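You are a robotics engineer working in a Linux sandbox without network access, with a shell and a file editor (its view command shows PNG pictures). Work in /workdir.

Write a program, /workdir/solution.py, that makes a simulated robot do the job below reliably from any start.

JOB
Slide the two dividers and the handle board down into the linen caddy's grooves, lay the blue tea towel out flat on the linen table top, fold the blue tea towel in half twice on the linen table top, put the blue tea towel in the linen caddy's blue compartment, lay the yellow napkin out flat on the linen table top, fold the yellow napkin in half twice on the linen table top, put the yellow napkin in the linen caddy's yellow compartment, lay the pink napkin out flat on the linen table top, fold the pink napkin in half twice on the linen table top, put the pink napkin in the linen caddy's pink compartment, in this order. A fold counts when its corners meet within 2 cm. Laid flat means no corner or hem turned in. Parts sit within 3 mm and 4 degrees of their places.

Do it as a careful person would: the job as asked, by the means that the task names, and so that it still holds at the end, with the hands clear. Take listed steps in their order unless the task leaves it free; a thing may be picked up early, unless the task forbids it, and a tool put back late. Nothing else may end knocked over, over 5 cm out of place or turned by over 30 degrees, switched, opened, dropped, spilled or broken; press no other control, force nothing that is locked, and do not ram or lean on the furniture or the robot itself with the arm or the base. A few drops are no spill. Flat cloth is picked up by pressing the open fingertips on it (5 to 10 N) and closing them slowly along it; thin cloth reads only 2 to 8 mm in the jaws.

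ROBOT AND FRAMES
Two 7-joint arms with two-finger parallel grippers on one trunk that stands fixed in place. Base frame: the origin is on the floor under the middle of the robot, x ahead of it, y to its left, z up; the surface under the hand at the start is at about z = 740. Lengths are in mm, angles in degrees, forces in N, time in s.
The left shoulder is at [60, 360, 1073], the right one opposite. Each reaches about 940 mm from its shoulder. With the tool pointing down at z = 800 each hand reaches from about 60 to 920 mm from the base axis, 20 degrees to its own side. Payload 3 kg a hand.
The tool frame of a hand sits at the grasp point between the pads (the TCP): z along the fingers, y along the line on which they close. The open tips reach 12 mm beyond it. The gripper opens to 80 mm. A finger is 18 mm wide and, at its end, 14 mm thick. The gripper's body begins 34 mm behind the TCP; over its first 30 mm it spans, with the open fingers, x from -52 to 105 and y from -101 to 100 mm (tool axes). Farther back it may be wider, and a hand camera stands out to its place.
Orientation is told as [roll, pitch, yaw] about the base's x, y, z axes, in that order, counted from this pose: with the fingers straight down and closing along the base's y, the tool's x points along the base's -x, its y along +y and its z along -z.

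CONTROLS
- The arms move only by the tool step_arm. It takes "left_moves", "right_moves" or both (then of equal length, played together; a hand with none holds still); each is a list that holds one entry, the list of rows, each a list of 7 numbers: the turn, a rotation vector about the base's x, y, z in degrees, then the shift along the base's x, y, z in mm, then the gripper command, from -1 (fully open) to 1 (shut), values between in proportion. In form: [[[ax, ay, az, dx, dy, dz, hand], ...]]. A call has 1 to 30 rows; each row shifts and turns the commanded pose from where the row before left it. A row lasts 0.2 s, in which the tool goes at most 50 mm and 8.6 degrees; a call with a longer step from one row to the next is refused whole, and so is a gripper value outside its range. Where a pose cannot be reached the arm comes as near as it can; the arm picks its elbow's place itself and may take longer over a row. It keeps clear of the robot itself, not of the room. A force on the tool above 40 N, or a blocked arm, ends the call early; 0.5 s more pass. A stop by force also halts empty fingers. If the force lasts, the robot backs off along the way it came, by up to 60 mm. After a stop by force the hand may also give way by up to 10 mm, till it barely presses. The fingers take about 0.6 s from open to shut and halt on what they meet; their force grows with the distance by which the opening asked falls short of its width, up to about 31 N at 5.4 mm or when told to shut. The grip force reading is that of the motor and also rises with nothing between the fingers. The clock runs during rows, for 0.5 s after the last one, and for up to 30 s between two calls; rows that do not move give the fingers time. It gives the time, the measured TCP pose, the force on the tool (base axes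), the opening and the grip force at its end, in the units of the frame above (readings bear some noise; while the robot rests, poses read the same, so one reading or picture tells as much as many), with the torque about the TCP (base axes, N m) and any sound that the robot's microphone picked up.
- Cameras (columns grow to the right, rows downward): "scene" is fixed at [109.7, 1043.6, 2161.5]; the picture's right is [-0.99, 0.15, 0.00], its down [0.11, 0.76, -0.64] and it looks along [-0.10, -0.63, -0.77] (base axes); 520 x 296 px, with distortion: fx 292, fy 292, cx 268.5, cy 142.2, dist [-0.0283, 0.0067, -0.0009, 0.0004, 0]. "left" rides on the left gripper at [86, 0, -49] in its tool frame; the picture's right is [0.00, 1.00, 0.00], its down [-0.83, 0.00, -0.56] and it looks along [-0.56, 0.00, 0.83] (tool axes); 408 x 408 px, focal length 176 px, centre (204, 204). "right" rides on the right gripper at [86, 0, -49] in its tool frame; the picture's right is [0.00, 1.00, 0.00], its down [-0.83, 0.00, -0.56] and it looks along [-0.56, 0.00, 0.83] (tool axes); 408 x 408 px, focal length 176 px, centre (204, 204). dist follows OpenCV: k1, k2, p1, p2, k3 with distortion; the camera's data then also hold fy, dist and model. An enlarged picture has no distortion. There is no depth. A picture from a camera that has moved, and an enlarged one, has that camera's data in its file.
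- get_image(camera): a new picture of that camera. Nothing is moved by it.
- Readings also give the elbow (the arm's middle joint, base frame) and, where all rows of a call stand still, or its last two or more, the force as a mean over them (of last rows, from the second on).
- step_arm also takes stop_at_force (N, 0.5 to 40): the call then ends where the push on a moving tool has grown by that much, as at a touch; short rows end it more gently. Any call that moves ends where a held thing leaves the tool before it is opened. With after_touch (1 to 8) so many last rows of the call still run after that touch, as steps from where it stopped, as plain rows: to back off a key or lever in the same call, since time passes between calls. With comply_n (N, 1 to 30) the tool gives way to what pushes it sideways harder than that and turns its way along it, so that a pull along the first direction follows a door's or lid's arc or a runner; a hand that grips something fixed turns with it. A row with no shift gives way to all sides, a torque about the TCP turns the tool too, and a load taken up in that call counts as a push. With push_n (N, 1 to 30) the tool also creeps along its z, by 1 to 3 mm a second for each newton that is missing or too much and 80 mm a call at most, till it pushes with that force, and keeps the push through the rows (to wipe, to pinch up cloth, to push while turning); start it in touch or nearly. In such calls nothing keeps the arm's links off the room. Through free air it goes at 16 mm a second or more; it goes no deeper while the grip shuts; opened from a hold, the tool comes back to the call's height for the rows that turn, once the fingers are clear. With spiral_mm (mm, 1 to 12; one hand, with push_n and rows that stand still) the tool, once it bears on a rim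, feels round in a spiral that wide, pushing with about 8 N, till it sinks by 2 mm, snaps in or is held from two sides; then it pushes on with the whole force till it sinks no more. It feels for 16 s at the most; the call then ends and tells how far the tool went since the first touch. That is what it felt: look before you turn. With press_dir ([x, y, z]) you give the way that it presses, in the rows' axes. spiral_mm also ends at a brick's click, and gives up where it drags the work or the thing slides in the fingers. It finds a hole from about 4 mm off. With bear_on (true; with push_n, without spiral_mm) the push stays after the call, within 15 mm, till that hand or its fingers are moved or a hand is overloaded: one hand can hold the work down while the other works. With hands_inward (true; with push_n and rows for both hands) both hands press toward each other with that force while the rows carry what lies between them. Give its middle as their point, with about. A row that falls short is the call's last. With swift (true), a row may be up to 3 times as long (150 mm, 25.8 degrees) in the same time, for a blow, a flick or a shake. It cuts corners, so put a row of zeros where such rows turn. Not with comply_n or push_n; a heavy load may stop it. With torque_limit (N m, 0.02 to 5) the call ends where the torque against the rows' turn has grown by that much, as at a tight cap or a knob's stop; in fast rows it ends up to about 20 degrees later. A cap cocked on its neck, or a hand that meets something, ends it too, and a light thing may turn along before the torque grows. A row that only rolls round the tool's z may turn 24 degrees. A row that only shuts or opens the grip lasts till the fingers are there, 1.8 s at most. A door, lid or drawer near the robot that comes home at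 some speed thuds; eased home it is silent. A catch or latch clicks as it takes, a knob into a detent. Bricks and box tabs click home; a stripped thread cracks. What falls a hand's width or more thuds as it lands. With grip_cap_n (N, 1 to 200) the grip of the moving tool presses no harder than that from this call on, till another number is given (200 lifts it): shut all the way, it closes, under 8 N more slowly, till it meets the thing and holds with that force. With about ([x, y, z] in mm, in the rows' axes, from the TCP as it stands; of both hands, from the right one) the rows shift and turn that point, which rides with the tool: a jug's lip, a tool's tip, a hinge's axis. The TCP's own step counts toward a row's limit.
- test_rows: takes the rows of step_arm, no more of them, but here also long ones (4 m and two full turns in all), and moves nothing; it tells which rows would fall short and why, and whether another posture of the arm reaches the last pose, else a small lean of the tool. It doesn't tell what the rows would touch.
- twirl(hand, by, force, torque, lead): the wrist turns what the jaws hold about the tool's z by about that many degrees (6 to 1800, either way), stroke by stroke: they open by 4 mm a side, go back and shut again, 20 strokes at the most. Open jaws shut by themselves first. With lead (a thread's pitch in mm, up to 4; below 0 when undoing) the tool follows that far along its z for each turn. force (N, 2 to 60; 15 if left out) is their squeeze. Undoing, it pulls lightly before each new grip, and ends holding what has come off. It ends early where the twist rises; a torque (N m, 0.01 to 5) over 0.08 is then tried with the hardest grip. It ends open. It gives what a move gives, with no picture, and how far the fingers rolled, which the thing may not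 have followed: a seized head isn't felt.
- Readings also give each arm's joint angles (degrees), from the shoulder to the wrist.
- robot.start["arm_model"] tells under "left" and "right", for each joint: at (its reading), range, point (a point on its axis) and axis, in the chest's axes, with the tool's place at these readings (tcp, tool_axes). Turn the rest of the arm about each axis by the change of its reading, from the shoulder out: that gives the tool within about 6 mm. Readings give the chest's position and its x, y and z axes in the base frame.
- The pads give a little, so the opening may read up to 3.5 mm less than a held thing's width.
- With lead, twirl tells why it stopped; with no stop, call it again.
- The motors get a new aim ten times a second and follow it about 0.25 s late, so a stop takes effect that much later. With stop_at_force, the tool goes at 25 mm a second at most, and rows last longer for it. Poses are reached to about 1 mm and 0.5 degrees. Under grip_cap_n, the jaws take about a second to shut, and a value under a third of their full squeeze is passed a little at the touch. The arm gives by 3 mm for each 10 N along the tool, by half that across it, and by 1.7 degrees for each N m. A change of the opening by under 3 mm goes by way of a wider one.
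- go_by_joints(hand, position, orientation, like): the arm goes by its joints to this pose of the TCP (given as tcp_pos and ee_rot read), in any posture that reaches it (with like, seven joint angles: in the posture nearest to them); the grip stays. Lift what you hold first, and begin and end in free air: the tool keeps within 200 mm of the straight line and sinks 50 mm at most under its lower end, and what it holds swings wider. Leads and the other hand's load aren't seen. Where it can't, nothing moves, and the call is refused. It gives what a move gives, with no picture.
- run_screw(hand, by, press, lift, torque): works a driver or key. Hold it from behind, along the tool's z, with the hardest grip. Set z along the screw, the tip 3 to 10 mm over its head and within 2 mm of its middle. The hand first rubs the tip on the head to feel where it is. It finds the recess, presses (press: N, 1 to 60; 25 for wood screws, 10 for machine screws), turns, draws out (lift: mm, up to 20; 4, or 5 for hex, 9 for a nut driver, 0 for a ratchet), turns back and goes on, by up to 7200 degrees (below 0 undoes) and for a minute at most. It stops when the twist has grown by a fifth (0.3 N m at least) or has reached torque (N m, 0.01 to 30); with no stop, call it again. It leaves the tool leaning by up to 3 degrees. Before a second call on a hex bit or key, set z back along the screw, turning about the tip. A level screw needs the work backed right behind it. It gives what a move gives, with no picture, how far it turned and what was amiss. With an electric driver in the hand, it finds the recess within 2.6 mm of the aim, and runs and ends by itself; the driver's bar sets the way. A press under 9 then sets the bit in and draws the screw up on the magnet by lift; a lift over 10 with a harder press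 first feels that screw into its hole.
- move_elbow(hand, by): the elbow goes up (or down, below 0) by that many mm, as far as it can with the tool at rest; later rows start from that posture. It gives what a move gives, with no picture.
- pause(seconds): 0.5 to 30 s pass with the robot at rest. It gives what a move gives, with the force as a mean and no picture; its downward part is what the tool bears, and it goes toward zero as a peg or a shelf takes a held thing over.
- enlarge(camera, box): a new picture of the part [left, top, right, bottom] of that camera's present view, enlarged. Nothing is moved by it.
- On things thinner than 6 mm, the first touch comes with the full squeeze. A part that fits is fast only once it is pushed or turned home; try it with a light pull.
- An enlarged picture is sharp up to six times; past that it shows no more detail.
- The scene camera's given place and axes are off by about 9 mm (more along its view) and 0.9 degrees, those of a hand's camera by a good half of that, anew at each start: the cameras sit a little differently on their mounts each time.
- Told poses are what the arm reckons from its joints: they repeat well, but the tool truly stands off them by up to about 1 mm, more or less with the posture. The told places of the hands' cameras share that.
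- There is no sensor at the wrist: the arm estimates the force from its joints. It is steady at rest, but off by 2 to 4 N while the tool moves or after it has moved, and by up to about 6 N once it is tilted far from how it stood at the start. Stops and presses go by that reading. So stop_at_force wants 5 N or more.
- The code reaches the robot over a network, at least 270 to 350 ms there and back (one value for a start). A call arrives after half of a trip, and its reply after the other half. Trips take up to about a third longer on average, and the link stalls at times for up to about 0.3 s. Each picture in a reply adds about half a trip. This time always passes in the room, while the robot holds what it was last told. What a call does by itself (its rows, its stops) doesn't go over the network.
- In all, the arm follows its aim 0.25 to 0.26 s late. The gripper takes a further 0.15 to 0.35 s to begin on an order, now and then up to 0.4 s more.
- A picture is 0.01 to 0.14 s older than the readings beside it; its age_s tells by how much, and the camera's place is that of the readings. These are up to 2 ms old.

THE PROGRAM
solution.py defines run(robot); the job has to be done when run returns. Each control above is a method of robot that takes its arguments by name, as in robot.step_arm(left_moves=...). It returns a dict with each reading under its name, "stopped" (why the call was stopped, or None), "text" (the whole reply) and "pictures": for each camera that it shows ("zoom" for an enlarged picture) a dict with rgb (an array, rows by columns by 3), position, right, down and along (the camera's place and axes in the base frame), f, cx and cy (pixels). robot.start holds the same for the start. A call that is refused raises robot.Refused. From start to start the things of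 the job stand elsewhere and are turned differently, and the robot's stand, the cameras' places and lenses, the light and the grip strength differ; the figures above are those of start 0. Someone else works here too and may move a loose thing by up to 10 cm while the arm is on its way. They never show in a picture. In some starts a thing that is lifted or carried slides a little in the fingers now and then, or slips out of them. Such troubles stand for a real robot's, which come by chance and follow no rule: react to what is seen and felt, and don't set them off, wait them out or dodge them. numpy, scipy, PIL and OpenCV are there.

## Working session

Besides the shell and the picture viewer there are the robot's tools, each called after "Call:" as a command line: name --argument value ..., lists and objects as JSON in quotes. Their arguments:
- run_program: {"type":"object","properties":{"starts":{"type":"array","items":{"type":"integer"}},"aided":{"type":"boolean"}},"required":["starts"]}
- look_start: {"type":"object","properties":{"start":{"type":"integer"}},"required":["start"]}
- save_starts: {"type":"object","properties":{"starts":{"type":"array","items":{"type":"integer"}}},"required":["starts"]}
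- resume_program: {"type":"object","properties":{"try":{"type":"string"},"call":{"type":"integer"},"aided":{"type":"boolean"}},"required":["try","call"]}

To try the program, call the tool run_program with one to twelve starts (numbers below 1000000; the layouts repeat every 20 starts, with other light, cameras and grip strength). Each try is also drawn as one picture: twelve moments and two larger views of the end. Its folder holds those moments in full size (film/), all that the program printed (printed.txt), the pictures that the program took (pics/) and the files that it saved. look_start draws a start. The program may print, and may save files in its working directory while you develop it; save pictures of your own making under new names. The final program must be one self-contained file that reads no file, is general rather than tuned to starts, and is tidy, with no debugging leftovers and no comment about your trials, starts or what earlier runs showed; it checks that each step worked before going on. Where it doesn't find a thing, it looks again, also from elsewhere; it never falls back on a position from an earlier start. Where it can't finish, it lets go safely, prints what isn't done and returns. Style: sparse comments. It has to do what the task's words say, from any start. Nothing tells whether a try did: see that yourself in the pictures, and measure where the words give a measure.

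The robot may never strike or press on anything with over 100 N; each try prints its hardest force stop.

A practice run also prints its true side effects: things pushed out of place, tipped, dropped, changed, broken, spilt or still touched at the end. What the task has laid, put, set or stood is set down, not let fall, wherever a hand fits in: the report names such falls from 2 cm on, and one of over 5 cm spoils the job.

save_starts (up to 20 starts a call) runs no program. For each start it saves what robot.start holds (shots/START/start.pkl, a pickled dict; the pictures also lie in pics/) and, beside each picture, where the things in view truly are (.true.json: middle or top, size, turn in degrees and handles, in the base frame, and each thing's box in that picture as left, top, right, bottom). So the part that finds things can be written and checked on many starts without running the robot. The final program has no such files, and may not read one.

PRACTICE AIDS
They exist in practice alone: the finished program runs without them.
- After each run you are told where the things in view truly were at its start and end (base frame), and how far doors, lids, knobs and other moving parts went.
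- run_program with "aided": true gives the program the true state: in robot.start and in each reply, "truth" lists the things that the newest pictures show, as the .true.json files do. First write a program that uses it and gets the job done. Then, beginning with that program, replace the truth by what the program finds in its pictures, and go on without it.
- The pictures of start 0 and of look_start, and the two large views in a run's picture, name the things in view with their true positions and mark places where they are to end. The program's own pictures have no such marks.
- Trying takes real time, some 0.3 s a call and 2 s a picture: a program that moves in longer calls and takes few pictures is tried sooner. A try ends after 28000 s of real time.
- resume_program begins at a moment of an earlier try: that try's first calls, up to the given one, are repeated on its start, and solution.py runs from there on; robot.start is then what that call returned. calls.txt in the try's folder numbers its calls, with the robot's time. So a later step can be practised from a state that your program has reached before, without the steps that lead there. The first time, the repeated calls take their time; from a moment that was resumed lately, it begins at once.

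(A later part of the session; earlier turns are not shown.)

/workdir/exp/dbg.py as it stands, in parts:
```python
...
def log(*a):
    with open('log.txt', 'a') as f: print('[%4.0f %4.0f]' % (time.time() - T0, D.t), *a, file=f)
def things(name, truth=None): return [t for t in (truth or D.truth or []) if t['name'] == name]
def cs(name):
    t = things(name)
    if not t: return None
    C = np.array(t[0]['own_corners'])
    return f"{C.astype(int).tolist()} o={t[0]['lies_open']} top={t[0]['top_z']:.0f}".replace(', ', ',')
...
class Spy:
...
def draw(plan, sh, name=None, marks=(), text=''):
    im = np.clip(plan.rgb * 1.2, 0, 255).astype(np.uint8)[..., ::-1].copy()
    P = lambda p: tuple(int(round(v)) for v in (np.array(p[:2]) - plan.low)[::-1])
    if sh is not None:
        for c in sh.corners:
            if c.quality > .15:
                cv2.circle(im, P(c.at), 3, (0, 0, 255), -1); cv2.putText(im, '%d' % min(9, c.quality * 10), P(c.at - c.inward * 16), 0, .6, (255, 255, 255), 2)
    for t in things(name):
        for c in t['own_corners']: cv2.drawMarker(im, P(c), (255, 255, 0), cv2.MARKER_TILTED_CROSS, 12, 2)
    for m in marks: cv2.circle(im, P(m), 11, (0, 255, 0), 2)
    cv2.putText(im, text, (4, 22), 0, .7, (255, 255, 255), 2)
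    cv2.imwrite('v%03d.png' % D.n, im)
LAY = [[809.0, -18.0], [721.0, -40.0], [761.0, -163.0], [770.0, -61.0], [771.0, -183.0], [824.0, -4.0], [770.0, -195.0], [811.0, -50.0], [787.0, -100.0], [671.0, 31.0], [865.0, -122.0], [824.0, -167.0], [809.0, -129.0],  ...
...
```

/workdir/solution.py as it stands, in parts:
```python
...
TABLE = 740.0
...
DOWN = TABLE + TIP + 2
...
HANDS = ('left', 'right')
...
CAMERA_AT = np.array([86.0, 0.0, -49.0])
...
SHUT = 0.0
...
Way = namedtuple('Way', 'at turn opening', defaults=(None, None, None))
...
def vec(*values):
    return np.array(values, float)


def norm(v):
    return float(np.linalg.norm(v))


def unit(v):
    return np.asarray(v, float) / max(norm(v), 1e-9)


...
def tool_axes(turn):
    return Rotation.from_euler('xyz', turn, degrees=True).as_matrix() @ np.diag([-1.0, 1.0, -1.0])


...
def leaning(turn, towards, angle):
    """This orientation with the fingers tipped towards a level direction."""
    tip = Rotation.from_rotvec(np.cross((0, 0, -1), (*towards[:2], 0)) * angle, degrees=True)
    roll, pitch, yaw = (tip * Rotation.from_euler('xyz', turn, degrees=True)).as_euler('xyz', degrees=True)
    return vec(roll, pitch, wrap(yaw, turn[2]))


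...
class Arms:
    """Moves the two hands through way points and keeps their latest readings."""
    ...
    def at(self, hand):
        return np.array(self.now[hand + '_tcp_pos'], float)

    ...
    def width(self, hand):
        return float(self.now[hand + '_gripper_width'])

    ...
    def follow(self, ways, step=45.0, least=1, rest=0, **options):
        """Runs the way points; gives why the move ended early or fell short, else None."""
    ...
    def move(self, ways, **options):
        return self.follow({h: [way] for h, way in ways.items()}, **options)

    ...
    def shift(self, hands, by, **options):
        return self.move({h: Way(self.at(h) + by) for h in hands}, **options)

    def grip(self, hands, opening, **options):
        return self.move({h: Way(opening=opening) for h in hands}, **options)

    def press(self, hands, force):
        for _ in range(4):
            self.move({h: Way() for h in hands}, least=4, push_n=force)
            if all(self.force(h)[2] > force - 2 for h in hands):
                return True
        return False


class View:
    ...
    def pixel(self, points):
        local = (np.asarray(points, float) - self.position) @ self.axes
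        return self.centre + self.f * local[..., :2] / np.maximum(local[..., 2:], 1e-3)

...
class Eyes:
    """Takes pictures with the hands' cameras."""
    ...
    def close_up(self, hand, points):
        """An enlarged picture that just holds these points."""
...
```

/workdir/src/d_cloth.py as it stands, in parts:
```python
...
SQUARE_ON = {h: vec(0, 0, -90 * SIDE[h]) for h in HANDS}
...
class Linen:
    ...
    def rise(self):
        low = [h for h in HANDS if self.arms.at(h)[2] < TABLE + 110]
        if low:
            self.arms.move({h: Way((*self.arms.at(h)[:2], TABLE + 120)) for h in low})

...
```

```bash
cd /workdir; mv src/d_cloth.py exp/old_d.py; cat > exp/h0.py <<'E'
BACK = vec(-1, 0)
class Lab:
    def __init__(s, robot, name, tx, ty):
        s.robot = robot = Spy(robot); s.a = Arms(robot); s.e = Eyes(robot, s.a); s.N = name; s.front = tx - 345; s.cad = vec(tx - 48, ty - 384); s.k = 0
    def C(s): return np.array(things(s.N)[0]['own_corners'])
    def gaps(s):
        C = s.C(); return np.round([norm(C[i] - C[j]) for i, j in ((0, 1), (1, 2), (2, 3), (3, 0), (0, 2), (1, 3))]).astype(int).tolist()
    def shot(s, hand, target, text, half=110):
        v = s.e.close_up(hand, [np.array(target) + np.array(d) * half for d in ((1, 1, .5), (-1, 1, -.5), (1, -1, .5), (-1, -1, -.5))])
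        im = v.rgb[..., ::-1].copy(); s.k += 1
        for c in (s.C() if things(s.N) else []): cv2.drawMarker(im, tuple(int(x) for x in v.pixel(c)), (255, 255, 0), cv2.MARKER_TILTED_CROSS, 8, 1)
        cv2.putText(im, text, (4, 22), 0, .7, (255, 255, 255), 2); cv2.imwrite('v%03d.png' % s.k, im)
        log(text, s.gaps() if things(s.N) else None, cs(s.N), [s.a.width(h) for h in HANDS])
    def watch(s, hand, camera, target, yaw):
        sight = unit(np.array(target, float) - camera); turn = leaning(vec(0, 15, yaw), unit(sight[:2]), np.degrees(np.arccos(-sight[2])))
        return s.a.move({hand: Way(np.array(camera, float) - tool_axes(turn) @ CAMERA_AT, turn, 80)})
    def pinch(s, spots, opening=42.0, force=7):
        arms, hands = s.a, list(spots)
        arms.follow({h: [Way((*xy, TABLE + 100), turn, opening), Way((*xy, DOWN + 8))] for h, (xy, turn) in spots.items()})
        arms.press(hands, force)
        steps = np.linspace(opening, 9, int(opening / 10) + 1)[1:]
        arms.follow({h: [Way(opening=w) for w in steps] for h in hands}, push_n=force, rest=2)
        arms.follow({h: [Way(arms.at(h) + (0, 0, 3)), Way(opening=SHUT)] for h in hands})
        log('pinch', [(arms.width(h), arms.at(h)[2]) for h in hands])
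    def sweep(s, hands, track, step):
        return s.a.follow({h: [Way((x, s.a.at(h)[1], z), leaning(SQUARE_ON[h], BACK, lean)) for x, z, lean in track] for h in hands}, step=step)
    def lay_double(s, hands, drop, on=45):
        front, arms = s.front, s.a
        s.sweep(hands, [(front - 28, DOWN + drop + 15, 15), (front - 28, DOWN + 0.6 * drop, 25), (front + 0.7 * drop, DOWN + 0.5 * drop, 25), (front + drop + on, TABLE + 26, 25)], 20)
        arms.grip(hands, 26, rest=1); arms.shift(hands, (25, 0, 45), step=15); arms.rise()
E
cat > exp/h1.py <<'E'
def run(robot):
    s = Lab(robot, 'pink napkin', 674, -11); a = s.a; a.rise()
    a.move({'right': Way((450, -330, 1000), vec(0, 0, 0), 80), 'left': Way((420, 330, 1000), SQUARE_ON['left'], 80)})
    s.robot.get_image(camera='scene'); C = s.C(); log(cs(s.N), things(s.N)[0]); m = vec(*things(s.N)[0]['centre'])
    s.watch('left', m + (-40, 250, 190), m, -90); s.shot('left', m, 'start', 140)
E
cat > tools/b.sh <<'E'
#!/bin/sh
cd /workdir; cat src/*.py exp/dbg.py "$@" > solution.py; python3 -m py_compile solution.py
E
cat > tools/v.py <<'E'
import sys,glob,cv2,numpy as np
# v.py size cols [dirs]: montage of v*.png of the newest run (or the given ones)
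W=int(sys.argv[1]); n=int(sys.argv[2]); ds=sys.argv[3:] or [sorted(glob.glob('runs/*'))[-1]]
ims=[cv2.resize(cv2.imread(f),(W,W),interpolation=cv2.INTER_AREA) for d in ds for f in sorted(glob.glob(d+'/v*.png'))]
ims+=[np.zeros((W,W,3),np.uint8)]*(-len(ims)%n)
cv2.imwrite('view/a.png',np.vstack([np.hstack(ims[i:i+n]) for i in range(0,len(ims),n)]))
for d in ds: print(''.join(l[6:220].rstrip()+'\n' for l in open(d+'/log.txt')))
E
chmod +x tools/b.sh; tools/b.sh exp/h0.py exp/h1.py; tail -3 runs/010_start28/calls.txt
```

```text
72 177.3 s step_arm
73 178.8 s step_arm
74 179.2 s enlarge
```

Call:
resume_program --try "010_start28" --call 63 --aided true

```text
start 28: the program ran to its end; ended at 163 s after 4 calls; force stops 2, the hardest at 58 N; side effects: none; picture: runs/021_start28/film.png
truly, at the start (base frame, mm): caddy handle board middle [787.0, -100.0, 780.0], turned -89.0 degrees; white divider middle [711.0, -101.0, 765.0], turned -89.0 degrees; white divider middle [749.0, -100.0, 765.0], turned -89.0 degrees; blue tea towel middle [550.0, 7.0, 756.0], its own corners [[515.0, 61.0, 741.0], [432.0, -31.0, 741.0], [628.0, -35.0, 741.0], [572.0, 133.0, 741.0]], 41% lying open; linen table top top [674.0, -11.0, 740.0], turned -90.0 degrees; linen caddy's blue compartment top [626.0, -395.0, 748.0], turned -90.0 degrees; yellow napkin middle [453.0, 332.0, 758.0], its own corners [[382.0, 415.0, 743.0], [359.0, 297.0, 741.0], [455.0, 259.0, 744.0], [570.0, 369.0, 745.0]], 34% lying open; linen caddy's yellow compartment top [460.0, -395.0, 748.0], turned -90.0 degrees; pink napkin middle [717.0, 392.0, 757.0], its own corners [[744.0, 501.0, 749.0], [724.0, 430.0, 741.0], [716.0, 244.0, 741.0], [649.0, 431.0, 741.0]], 36% lying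 open; linen caddy's pink compartment top [792.0, -395.0, 748.0], turned -90.0 degrees
truly, at the end (base frame, mm): caddy handle board middle [807.0, -100.0, 780.0], turned -89.0 degrees; white divider middle [726.0, -101.0, 765.0], turned -89.0 degrees; white divider middle [764.0, -100.0, 765.0], turned -89.0 degrees; blue tea towel middle [621.0, -403.0, 783.0], its own corners [[569.0, -427.0, 751.0], [556.0, -412.0, 749.0], [598.0, -419.0, 749.0], [670.0, -391.0, 749.0]], 15% lying open; linen table top top [674.0, -11.0, 740.0], turned -90.0 degrees; linen caddy's blue compartment top [626.0, -395.0, 748.0], turned -90.0 degrees; yellow napkin middle [453.0, 332.0, 758.0], its own corners [[382.0, 415.0, 743.0], [359.0, 297.0, 741.0], [455.0, 259.0, 744.0], [570.0, 369.0, 745.0]], 34% lying open; linen caddy's yellow compartment top [460.0, -395.0, 748.0], turned -90.0 degrees; pink napkin middle [567.0, -30.0, 743.0], its own corners [[541.0, 106.0, 741.0], [503.0, 90.0, 741.0], [499.0, -163.0, 741.0], [539.0, -119.0, 741.0]], 51% lying open; linen caddy's pink compartment top [792.0, -395.0, 748.0], turned -90.0 degrees; linen caddy middle [626.0, -395.0, 779.0], turned -90.0 degrees; slotted holder middle [764.0, -100.0, 748.0], turned -89.0 degrees; caddy leaflet middle [923.0, 51.0, 873.0], turned -90.0 degrees
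```

```bash
cd /workdir; python3 tools/v.py 408 1
```

```text
 160] [[541,106,741],[503,90,741],[499,-163,741],[539,-119,741]] o=0.51 top=757 {'name': 'pink napkin', 'centre': [567.0, -30.0, 743.0], 'corners': [[499.0, -163.0, 741.0], [625.0, -160.0, 752.0], [642.0, 83.0, 742
 162] start [41, 253, 59, 225, 272, 212] [[541,106,741],[503,90,741],[499,-163,741],[539,-119,741]] o=0.51 top=757 [80.0, 80.0]
```

View /workdir/view/a.png

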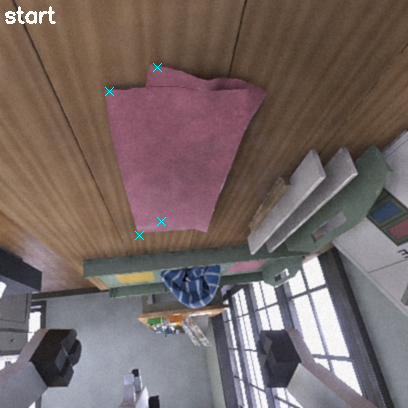

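```bash
cd /workdir; cat runs/021_start28/log.txt | head -1 | cut -c1-900; tail -2 runs/008_start28/calls.txt; ls runs | tail -3; cat runs/010_start28/log.txt | head -5 | cut -c1-200
```

```text
[ 270  160] [[541,106,741],[503,90,741],[499,-163,741],[539,-119,741]] o=0.51 top=757 {'name': 'pink napkin', 'centre': [567.0, -30.0, 743.0], 'corners': [[499.0, -163.0, 741.0], [625.0, -160.0, 752.0], [642.0, 83.0, 742.0], [503.0, 90.0, 741.0]], 'top_z': 757.0, 'own_corners': [[541.0, 106.0, 741.0], [503.0, 90.0, 741.0], [499.0, -163.0, 741.0], [539.0, -119.0, 741.0]], 'lies_open': 0.51}
50 125.5 s step_arm
51 125.9 s enlarge
020_start125
020_start137
021_start28
[  21] left t=138.7 p=[552.8  55.4 753.6] r=[-0.2, -0.1, -90.2] f=[-0.3 -1.3  6.5] w=2.4 g=3.7
[  21] right t=138.7 p=[ 544.5 -127.   754.2] r=[0.1, 0.1, 89.8] f=[0.9 0.8 7. ] w=2.2 g=6.8
[  23] [[631, 100, 741], [444, 89, 741], [437, -163, 744], [652, -150, 754]] o=0.81 top=759.0
[  32] up [[483, 102, 799], [470, 82, 778], [469, -160, 767], [484, -147, 771]] o=0.13 top=897.0
[  47] down [[541, 106, 741], [503, 90, 741], [499, -163, 741], [539, -119, 741]] o=0.47 top=769.0
```

```bash
cd /workdir; ls; ls runs | tail -30; wc -l src/*.py exp/*.py
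```

```text
__pycache__
dev
exp
pics
runs
shots
solution.py
src
start0
tools
view
016_start48
016_start49
017_start60
017_start62
017_start64
017_start65
017_start69
017_start70
017_start73
017_start77
018_start80
018_start81
018_start84
018_start85
018_start89
018_start90
018_start93
018_start97
019_start101
019_start104
019_start106
019_start109
019_start110
019_start118
020_start104
020_start109
020_start110
020_start125
020_start137
021_start28
   192 src/a_core.py
   248 src/b_view.py
   166 src/c1_caddy.py
   449 src/c2_boards.py
   169 exp/base.py
    66 exp/dbg.py
    26 exp/e1.py
    18 exp/e10.py
    21 exp/e11.py
    31 exp/e2.py
    14 exp/e3.py
    44 exp/e4.py
    49 exp/e5.py
    15 exp/e6.py
    27 exp/e7.py
    38 exp/e8.py
    12 exp/e9.py
   116 exp/f1.py
    66 exp/f2.py
    25 exp/g1.py
    33 exp/g2.py
    30 exp/h0.py
     5 exp/h1.py
   281 exp/old_d.py
    10 exp/t1.py
  2151 total
```

```bash
cd /workdir; cat src/a_core.py
```

```text
"""Fit the linen caddy's boards, then lay out, fold and stow the three cloths."""
from collections import namedtuple

import cv2
import numpy as np
from scipy.optimize import least_squares
from scipy.spatial.transform import Rotation

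TABLE = 740.0
TIP = 12.0
DOWN = TABLE + TIP + 2
CLEAR = TABLE + 120
HANDS = ('left', 'right')
SIDE = {'left': 1, 'right': -1}
OTHER = {'left': 'right', 'right': 'left'}
CAMERA_AT = np.array([86.0, 0.0, -49.0])
CAMERA_AXES = np.array([[0, 1, 0], [-0.827, 0, -0.562], [-0.562, 0, 0.827]]).T
SHUT = 0.0
SQUARE_ON = {h: np.array([0.0, 0.0, -90 * SIDE[h]]) for h in HANDS}

# A way point: position, (roll, pitch, yaw) and opening; None keeps the last value.
Way = namedtuple('Way', 'at turn opening', defaults=(None, None, None))


class Failed(Exception):
    """A step could not be done."""


def vec(*values):
    return np.array(values, float)


def norm(v):
    return float(np.linalg.norm(v))


def unit(v):
    return np.asarray(v, float) / max(norm(v), 1e-9)


def heading(v):
    return float(np.degrees(np.arctan2(v[1], v[0])))


def along(angle):
    return vec(np.cos(np.radians(angle)), np.sin(np.radians(angle)))


def wrap(angle, middle=0.0, period=360.0):
    return middle + (angle - middle + period / 2) % period - period / 2


def tool_axes(turn):
    return Rotation.from_euler('xyz', turn, degrees=True).as_matrix() @ np.diag([-1.0, 1.0, -1.0])


def closing_along(hand, angle):
    """The upright orientation, camera outboard, whose fingers close along this heading."""
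    return vec(0, 0, wrap(angle + 90, -80 * SIDE[hand], 180))


def leaning(turn, towards, angle):
    """This orientation with the fingers tipped towards a level direction."""
    tip = Rotation.from_rotvec(np.cross((0, 0, -1), (*towards[:2], 0)) * angle, degrees=True)
    roll, pitch, yaw = (tip * Rotation.from_euler('xyz', turn, degrees=True)).as_euler('xyz', degrees=True)
    return vec(roll, pitch, wrap(yaw, turn[2]))


def across(v):
    return vec(-v[1], v[0])


class Arms:
    """Moves the two hands through way points and keeps their latest readings."""

    def __init__(self, robot):
        self.robot = robot
        self.now = dict(robot.start)
        self.opening = {h: self.width(h) if self.width(h) > 10 else SHUT for h in HANDS}

    def at(self, hand):
        return np.array(self.now[hand + '_tcp_pos'], float)

    def turn(self, hand):
        roll, pitch, yaw = self.now[hand + '_ee_rot']
        return vec(roll, pitch, wrap(yaw, -60 * SIDE[hand]))

    def force(self, hand):
        return np.array(self.now[hand + '_force'], float)

    def width(self, hand):
        return float(self.now[hand + '_gripper_width'])

    def rows(self, ways, step, least, swing=7.5):
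        pose = {h: (self.at(h), self.turn(h)) for h in ways}
        opening = dict(self.opening)
        rows = {h: [] for h in ways}
        for points in zip(*ways.values()):
            legs, count = {}, least
            for hand, point in zip(ways, points):
                at, turn = pose[hand]
                to = at if point.at is None else np.array(point.at, float)
                to_turn = turn if point.turn is None else np.array(point.turn, float)
                if point.opening is not None:
                    opening[hand] = point.opening
                legs[hand] = (to - at, turn, to_turn - turn)
                pose[hand] = (to, to_turn)
                count = max(count, norm(to - at) / step, norm(to_turn - turn) / swing)
            count = int(np.ceil(count))
            for hand, (shift, turn, change) in legs.items():
                for i in range(count):
                    a, b = (tool_axes(turn + change * k / count) for k in (i, i + 1))
                    spin = Rotation.from_matrix(b @ a.T).as_rotvec(degrees=True)
                    grip = np.clip(1 - opening[hand] / 40, -1, 1)
                    rows[hand].append([float(v) for v in (*spin, *(shift / count), grip)])
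        return rows, opening

    def follow(self, ways, step=45.0, least=1, rest=0, **options):
        """Runs the way points; gives why the move ended early or fell short, else None."""
        rows, self.opening = self.rows(ways, step, least)
        for hand in rows:
            rows[hand] += [[0.0] * 6 + rows[hand][-1][6:]] * rest
        trouble = None
        for i in range(0, len(rows[hand]), 30):
            moves = {h + '_moves': [rows[h][i:i + 30]] for h in rows}
            reply = self.robot.step_arm(**moves, **options)
            self.now.update(reply)
            if reply['stopped']:
                return reply['stopped']
            if 'out of reach' in reply['text']:
                trouble = 'out of reach'
        return trouble

    def can(self, ways):
        rows, _ = self.rows(ways, 1e6, 1, 30.0)
        return 'fall short' not in self.robot.test_rows(**{h + '_moves': [rows[h]] for h in rows})['text']

    def move(self, ways, **options):
        return self.follow({h: [way] for h, way in ways.items()}, **options)

    def rise(self, height=CLEAR):
        low = [h for h in HANDS if self.at(h)[2] < height - 10]
        if low:
            self.move({h: Way((*self.at(h)[:2], height)) for h in low})

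    def make_room(self, hand, y):
        """The way point that keeps this hand out of the way of the other one at y."""
        aside = SIDE[hand] * max(330, SIDE[hand] * y + 420)
        if SIDE[hand] * (self.at(hand)[1] - aside) > -10 and self.at(hand)[2] > 1000:
            return Way()
        return Way((420, aside, 1080), SQUARE_ON[hand], 80)

    def travel(self, ways):
        """Moves through free air; a hand without a way point makes room."""
        self.rise()
        hand, way = next(iter(ways.items()))
        return self.move({OTHER[hand]: self.make_room(OTHER[hand], way.at[1]), **ways})

    def off(self, hand, way):
        """How far the hand is from a way point, a degree counting as 2 mm."""
        twist = Rotation.from_matrix(tool_axes(way.turn) @ tool_axes(self.turn(hand)).T).magnitude()
        return norm(way.at - self.at(hand)) + 2 * np.degrees(twist)

    def unwind(self, hand):
        """Takes an empty hand's arm back to the posture it began in."""
        start = self.robot.start
        self.rise(TABLE + 300)
        try:
            self.now.update(self.robot.go_by_joints(hand=hand, position=start[hand + '_tcp_pos'],
                                                    orientation=start[hand + '_ee_rot'], like=start[hand + '_joint angles']))
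        except self.robot.Refused:
            pass

    def settle(self, hand, way, within):
        """Repeats a move till the hand is this near to it."""
        for _ in range(6):
            if self.off(hand, way) < within:
                return
            self.move({hand: way})

    def shift(self, hands, by, **options):
        return self.move({h: Way(self.at(h) + by) for h in hands}, **options)

    def grip(self, hands, opening, **options):
        return self.move({h: Way(opening=opening) for h in hands}, **options)

    def press(self, hands, force):
        for _ in range(4):
            self.move({h: Way() for h in hands}, least=4, push_n=force)
            if all(self.force(h)[2] > force - 2 for h in hands):
                return True
        return False
```

```bash
cd /workdir; cat src/b_view.py
```

```text
class View:
    """A picture with its camera's pose, corrected by the mount's measured error."""

    def __init__(self, picture, mount=np.zeros(6)):
        self.rgb = picture.get('rgb')
        self.f, self.centre = float(picture['f']), vec(picture['cx'], picture['cy'])
        self.told = (np.array(picture['position'], float),
                     np.array([picture['right'], picture['down'], picture['along']], float).T)
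        self.correct(mount)

    def correct(self, mount):
        position, axes = self.told
        self.position = position + axes @ mount[:3]
        self.axes = axes @ Rotation.from_rotvec(mount[3:], degrees=True).as_matrix()

    def pixel(self, points):
        local = (np.asarray(points, float) - self.position) @ self.axes
        return self.centre + self.f * local[..., :2] / np.maximum(local[..., 2:], 1e-3)

    def ray(self, pixels):
        flat = (np.asarray(pixels, float) - self.centre) / self.f
        return np.concatenate([flat, np.ones_like(flat[..., :1])], -1) @ self.axes.T

    def ground(self, pixels, z):
        ray = self.ray(pixels)
        return self.position + ray * (z - self.position[2]) / ray[..., 2:]

    def depth(self, points):
        return (np.asarray(points, float) - self.position) @ self.axes[:, 2]

    def past_fingers(self):
        """Which pixels the hand's own fingers cannot cover."""
        rows = (np.arange(len(self.rgb)) - self.centre[1]) / self.f < 0.3
        return np.repeat(rows[:, None], self.rgb.shape[1], 1)


def sample(image, pixels):
    """The picture's values at these pixels; NaN outside it."""
    pixels = (pixels - 0.5).astype(np.float32)
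    return cv2.remap(image.astype(np.float32), pixels[..., 0], pixels[..., 1], cv2.INTER_LINEAR,
                     borderMode=cv2.BORDER_CONSTANT, borderValue=(np.nan,) * 3)


class Plan:
    """A view mapped onto a level plane: rows run along x, columns along y."""

    def __init__(self, view, low, high, z, cell=1):
        self.low = np.array(low, float)
        x, y = np.meshgrid(np.arange(low[0], high[0], cell), np.arange(low[1], high[1], cell), indexing='ij')
        self.xy = np.stack([x, y], -1)
        self.rgb = sample(view.rgb, view.pixel(np.dstack([self.xy, np.full(x.shape, z)])))
        self.seen = np.isfinite(self.rgb).all(-1)
        self.rgb = np.nan_to_num(self.rgb)

    def outline(self, mask):
        contours = cv2.findContours(mask.astype(np.uint8), cv2.RETR_EXTERNAL, cv2.CHAIN_APPROX_NONE)[0]
        return max(contours, key=cv2.contourArea)[:, 0, ::-1] + self.low if contours else None


def chroma(rgb, blur=1.2):
    logs = np.log(cv2.GaussianBlur(rgb.astype(np.float32), (0, 0), blur) + 4)
    return np.stack([logs[..., 0] - logs[..., 1], logs[..., 2] - logs[..., 1]], -1)


def ramp(values, zero, one):
    return np.clip((values - zero) / (one - zero), 0, 1)


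def commonest(tints):
    """The densest tint among these."""
    counts, u, v = np.histogram2d(*tints.T, 100, [[-1, 1], [-1, 1]])
    i, j = np.unravel_index(cv2.GaussianBlur(counts, (0, 0), 1.5).argmax(), counts.shape)
    return vec(u[i] + 0.01, v[j] + 0.01)


def rim_marks(view, corners, level, reach):
    """Where the level drops across a convex body's outline: two corners and a pixel for each mark."""
    if view.depth(corners).min() < 10:
        return np.empty((0, 5))
    pixels = view.pixel(corners)
    hull = cv2.convexHull(pixels.astype(np.float32), returnPoints=False)[:, 0]
    offsets = np.linspace(-reach, reach, 41)
    marks = []
    for i, j in zip(hull, np.roll(hull, -1)):
        count = int(np.clip(norm(corners[j] - corners[i]) / 5, 6, 30))
        points = corners[i] + np.linspace(0.1, 0.9, count)[:, None] * (corners[j] - corners[i])
        outward = -across(unit(pixels[j] - pixels[i])) * view.f / view.depth(points)[:, None]
        profiles = sample(level, view.pixel(points)[:, None] + outward[:, None] * offsets[:, None])
        for pixel, out, profile in zip(view.pixel(points), outward, profiles):
            drop = profile[:-4] - profile[4:]
            k = int(np.argmax(drop))
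            if np.isfinite(drop).all() and 0 < k < len(drop) - 1 and profile[:k + 1].max() - profile[k + 4:].min() > 0.45:
                weights = np.maximum(drop - 0.6 * drop[k], 0) * (np.abs(np.arange(len(drop)) - k) < 9)
                marks.append((i, j, *(pixel + out * (weights @ offsets[2:-2]) / weights.sum()), 1 / norm(out)))
    return np.array(marks).reshape(-1, 5)


def rim_gaps(view, corners, marks):
    """How far each mark lies off the outline, in mm."""
    pixels = view.pixel(corners)
    first, second = pixels[marks[:, 0].astype(int)], pixels[marks[:, 1].astype(int)]
    way, to = second - first, marks[:, 2:4] - first
    return (way[:, 1] * to[:, 0] - way[:, 0] * to[:, 1]) / np.linalg.norm(way, axis=1) * marks[:, 4]


def fit_outlines(start, doubt, scene, reaches):
    """Adjusts the parameters until scene(parameters), a list of (view, corners, level), fits the pictures.

    Gives the parameters and the number of marks that agree with them."""
    start = found = np.array(start, float)
    for reach in reaches:
        marks = [rim_marks(*item, reach) for item in scene(found)]

        def misfit(values):
            gaps = [rim_gaps(view, corners, m) for (view, corners, _), m in zip(scene(values), marks)]
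            return np.concatenate(gaps + [(values - start) / doubt * 0.3])

        found = least_squares(misfit, found, loss='soft_l1', f_scale=reach / 12, x_scale=doubt, max_nfev=40).x
    return found, int((np.abs(misfit(found)[:-len(found)]) < 0.8).sum())


def cloth_mask(plan, colour, wood):
    """Where the plan shows this cloth; tints are taken against the table's."""
    tint = chroma(plan.rgb) - wood
    near = plan.seen & (np.linalg.norm(tint, axis=-1) < 0.15)
    if near.sum() > 2000:
        tint -= np.median(tint[near], 0)
    u, v = np.moveaxis(tint, -1, 0)
    if colour == 'yellow':
        core, rim = v + 1.3 * u < -0.36, v + 1.3 * u < -0.23
    elif colour == 'pink':
        core, rim = (v + 1.3 * u > 0.45) & (u > 0.08), (v + 1.3 * u > 0.3) & (u > -0.02)
    else:
        core, rim = (v - u > 0.85) & (v + u > -0.25), (v - u > 0.38) & (u < -0.12)
    core = cv2.morphologyEx((core & plan.seen).astype(np.uint8), cv2.MORPH_OPEN, np.ones((3, 3)))
    reach = cv2.dilate(core, cv2.getStructuringElement(cv2.MORPH_ELLIPSE, (25, 25)))
    mask = cv2.morphologyEx((rim & plan.seen & (reach > 0)).astype(np.uint8), cv2.MORPH_CLOSE, np.ones((3, 3)))
    return cv2.morphologyEx(mask, cv2.MORPH_OPEN, np.ones((3, 3)))


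Corner = namedtuple('Corner', 'at inward quality index arms ends')


class Shape:
    """A cloth's outline on the table, with the points of it that look like corners."""

    def __init__(self, outline):
        closed = np.vstack([outline, outline[:1]]).astype(float)
        if cv2.contourArea(closed.astype(np.float32), True) < 0:
            closed = closed[::-1]
        closed[:-1] = sum(np.roll(closed[:-1], k, 0) for k in range(-2, 3)) / 5
        closed[-1] = closed[0]
        length = np.r_[0, np.cumsum(np.linalg.norm(np.diff(closed, axis=0), axis=1))]
        self.points = np.stack([np.interp(np.arange(0, length[-1]), length, c) for c in closed.T], -1)
        self.contour = self.points.astype(np.float32)
        moments = cv2.moments(self.contour)
        self.area = moments['m00']
        self.middle = vec(moments['m10'], moments['m01']) / max(self.area, 1)
        self.corners = self.find_corners()

    def stretch(self, start, sense, first, last):
        return self.points[(start + sense * np.arange(first, last)) % len(self.points)]

    def depth(self, point):
        return cv2.pointPolygonTest(self.contour, (float(point[0]), float(point[1])), True)

    def straight_end(self, start, sense):
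        """How far the outline runs straight from here."""
        best = 20
        for count in range(25, min(450, len(self.points) // 2), 5):
            run = self.stretch(start, sense, 3, count)
            way = unit(run[-1] - run[0])
            if np.abs((run - run[0]) @ vec(-way[1], way[0])).max() > 4 + 0.012 * count:
                break
            best = count
        return (start + sense * best) % len(self.points)

    def find_corners(self):
        back = self.points - np.roll(self.points, 14, 0)
        ahead = np.roll(self.points, -14, 0) - self.points
        bend = np.degrees(np.arctan2(back[:, 0] * ahead[:, 1] - back[:, 1] * ahead[:, 0], (back * ahead).sum(1)))
        peak = np.max([np.roll(bend, k) for k in range(-12, 13)], 0)
        corners = []
        for i in np.flatnonzero((bend > 30) & (bend >= peak)):
            arms, anchors, rough = [], [], 0.0
            for sense in (1, -1):
                run = self.stretch(i, sense, 5, 36)
                _, spread, axes = np.linalg.svd(run - run.mean(0))
                arms.append(axes[0] * np.sign(axes[0] @ (run[-1] - run[0])))
                anchors.append(run.mean(0))
                rough = max(rough, spread[1] / np.sqrt(len(run)))
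            angle = np.degrees(np.arccos(np.clip(arms[0] @ arms[1], -1, 1)))
            tip = self.points[i]
            blunt = 10.0
            if 25 < angle < 155:
                t = np.linalg.solve(np.array([arms[0], -arms[1]]).T, anchors[1] - anchors[0])
                blunt = norm(anchors[0] + t[0] * arms[0] - tip)
                if blunt < 6:
                    tip = anchors[0] + t[0] * arms[0]
            quality = np.exp(-((angle - 90) / 18) ** 2 - (rough / 1.8) ** 2 - (blunt / 7) ** 2)
            ends = [self.straight_end(i, sense) for sense in (1, -1)]
            corners.append(Corner(tip, unit(arms[0] + arms[1]), float(quality), i, arms, ends))
        return corners


class Eyes:
    """Takes pictures with the hands' cameras."""

    def __init__(self, robot, arms):
        self.robot, self.arms = robot, arms
        self.mount = {h: np.zeros(6) for h in HANDS}
        self.wood = {}

    def go(self, hand, camera, turn):
        """Takes the hand's camera to this place."""
        way = Way(np.array(camera, float) - tool_axes(turn) @ CAMERA_AT, turn, 80)
        self.arms.travel({hand: way})
        if self.arms.off(hand, way) > 70:
            self.arms.unwind(hand)
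            self.arms.travel({hand: way})

    def aim(self, hand, camera, points, yaw):
        """A close-up of these points from this place."""
        sight = unit(np.mean(points, 0) - camera)
        self.go(hand, camera, leaning(vec(0, 15, yaw), unit(sight[:2]), np.degrees(np.arccos(-sight[2]))))
        return self.close_up(hand, points)

    def whole(self, hand):
        return View(self.robot.get_image(camera=hand)['pictures'][hand], self.mount[hand])

    def close_up(self, hand, points):
        """An enlarged picture that just holds these points."""
        axes = tool_axes(self.arms.turn(hand))
        right, down, ahead = (axes @ CAMERA_AXES).T
        guess = View(dict(position=self.arms.at(hand) + axes @ CAMERA_AT, right=right, down=down,
                          along=ahead, f=176, cx=204, cy=204), self.mount[hand])
        pixels = np.clip(guess.pixel(points), 0, 408)
        low, high = pixels.min(0), pixels.max(0)
        half = np.clip((high - low).max() / 2, 34, 204)
        middle = np.clip((low + high) / 2, half, 408 - half)
        box = [float(v) for v in (*(middle - half), *(middle + half))]
        return View(self.robot.enlarge(camera=hand, box=box)['pictures']['zoom'], self.mount[hand])

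    def plan(self, hand, low, high, z=TABLE + 2):
        box = [(x, y, z) for x in (low[0], high[0]) for y in (low[1], high[1])]
        return Plan(self.close_up(hand, box), low, high, z)
```

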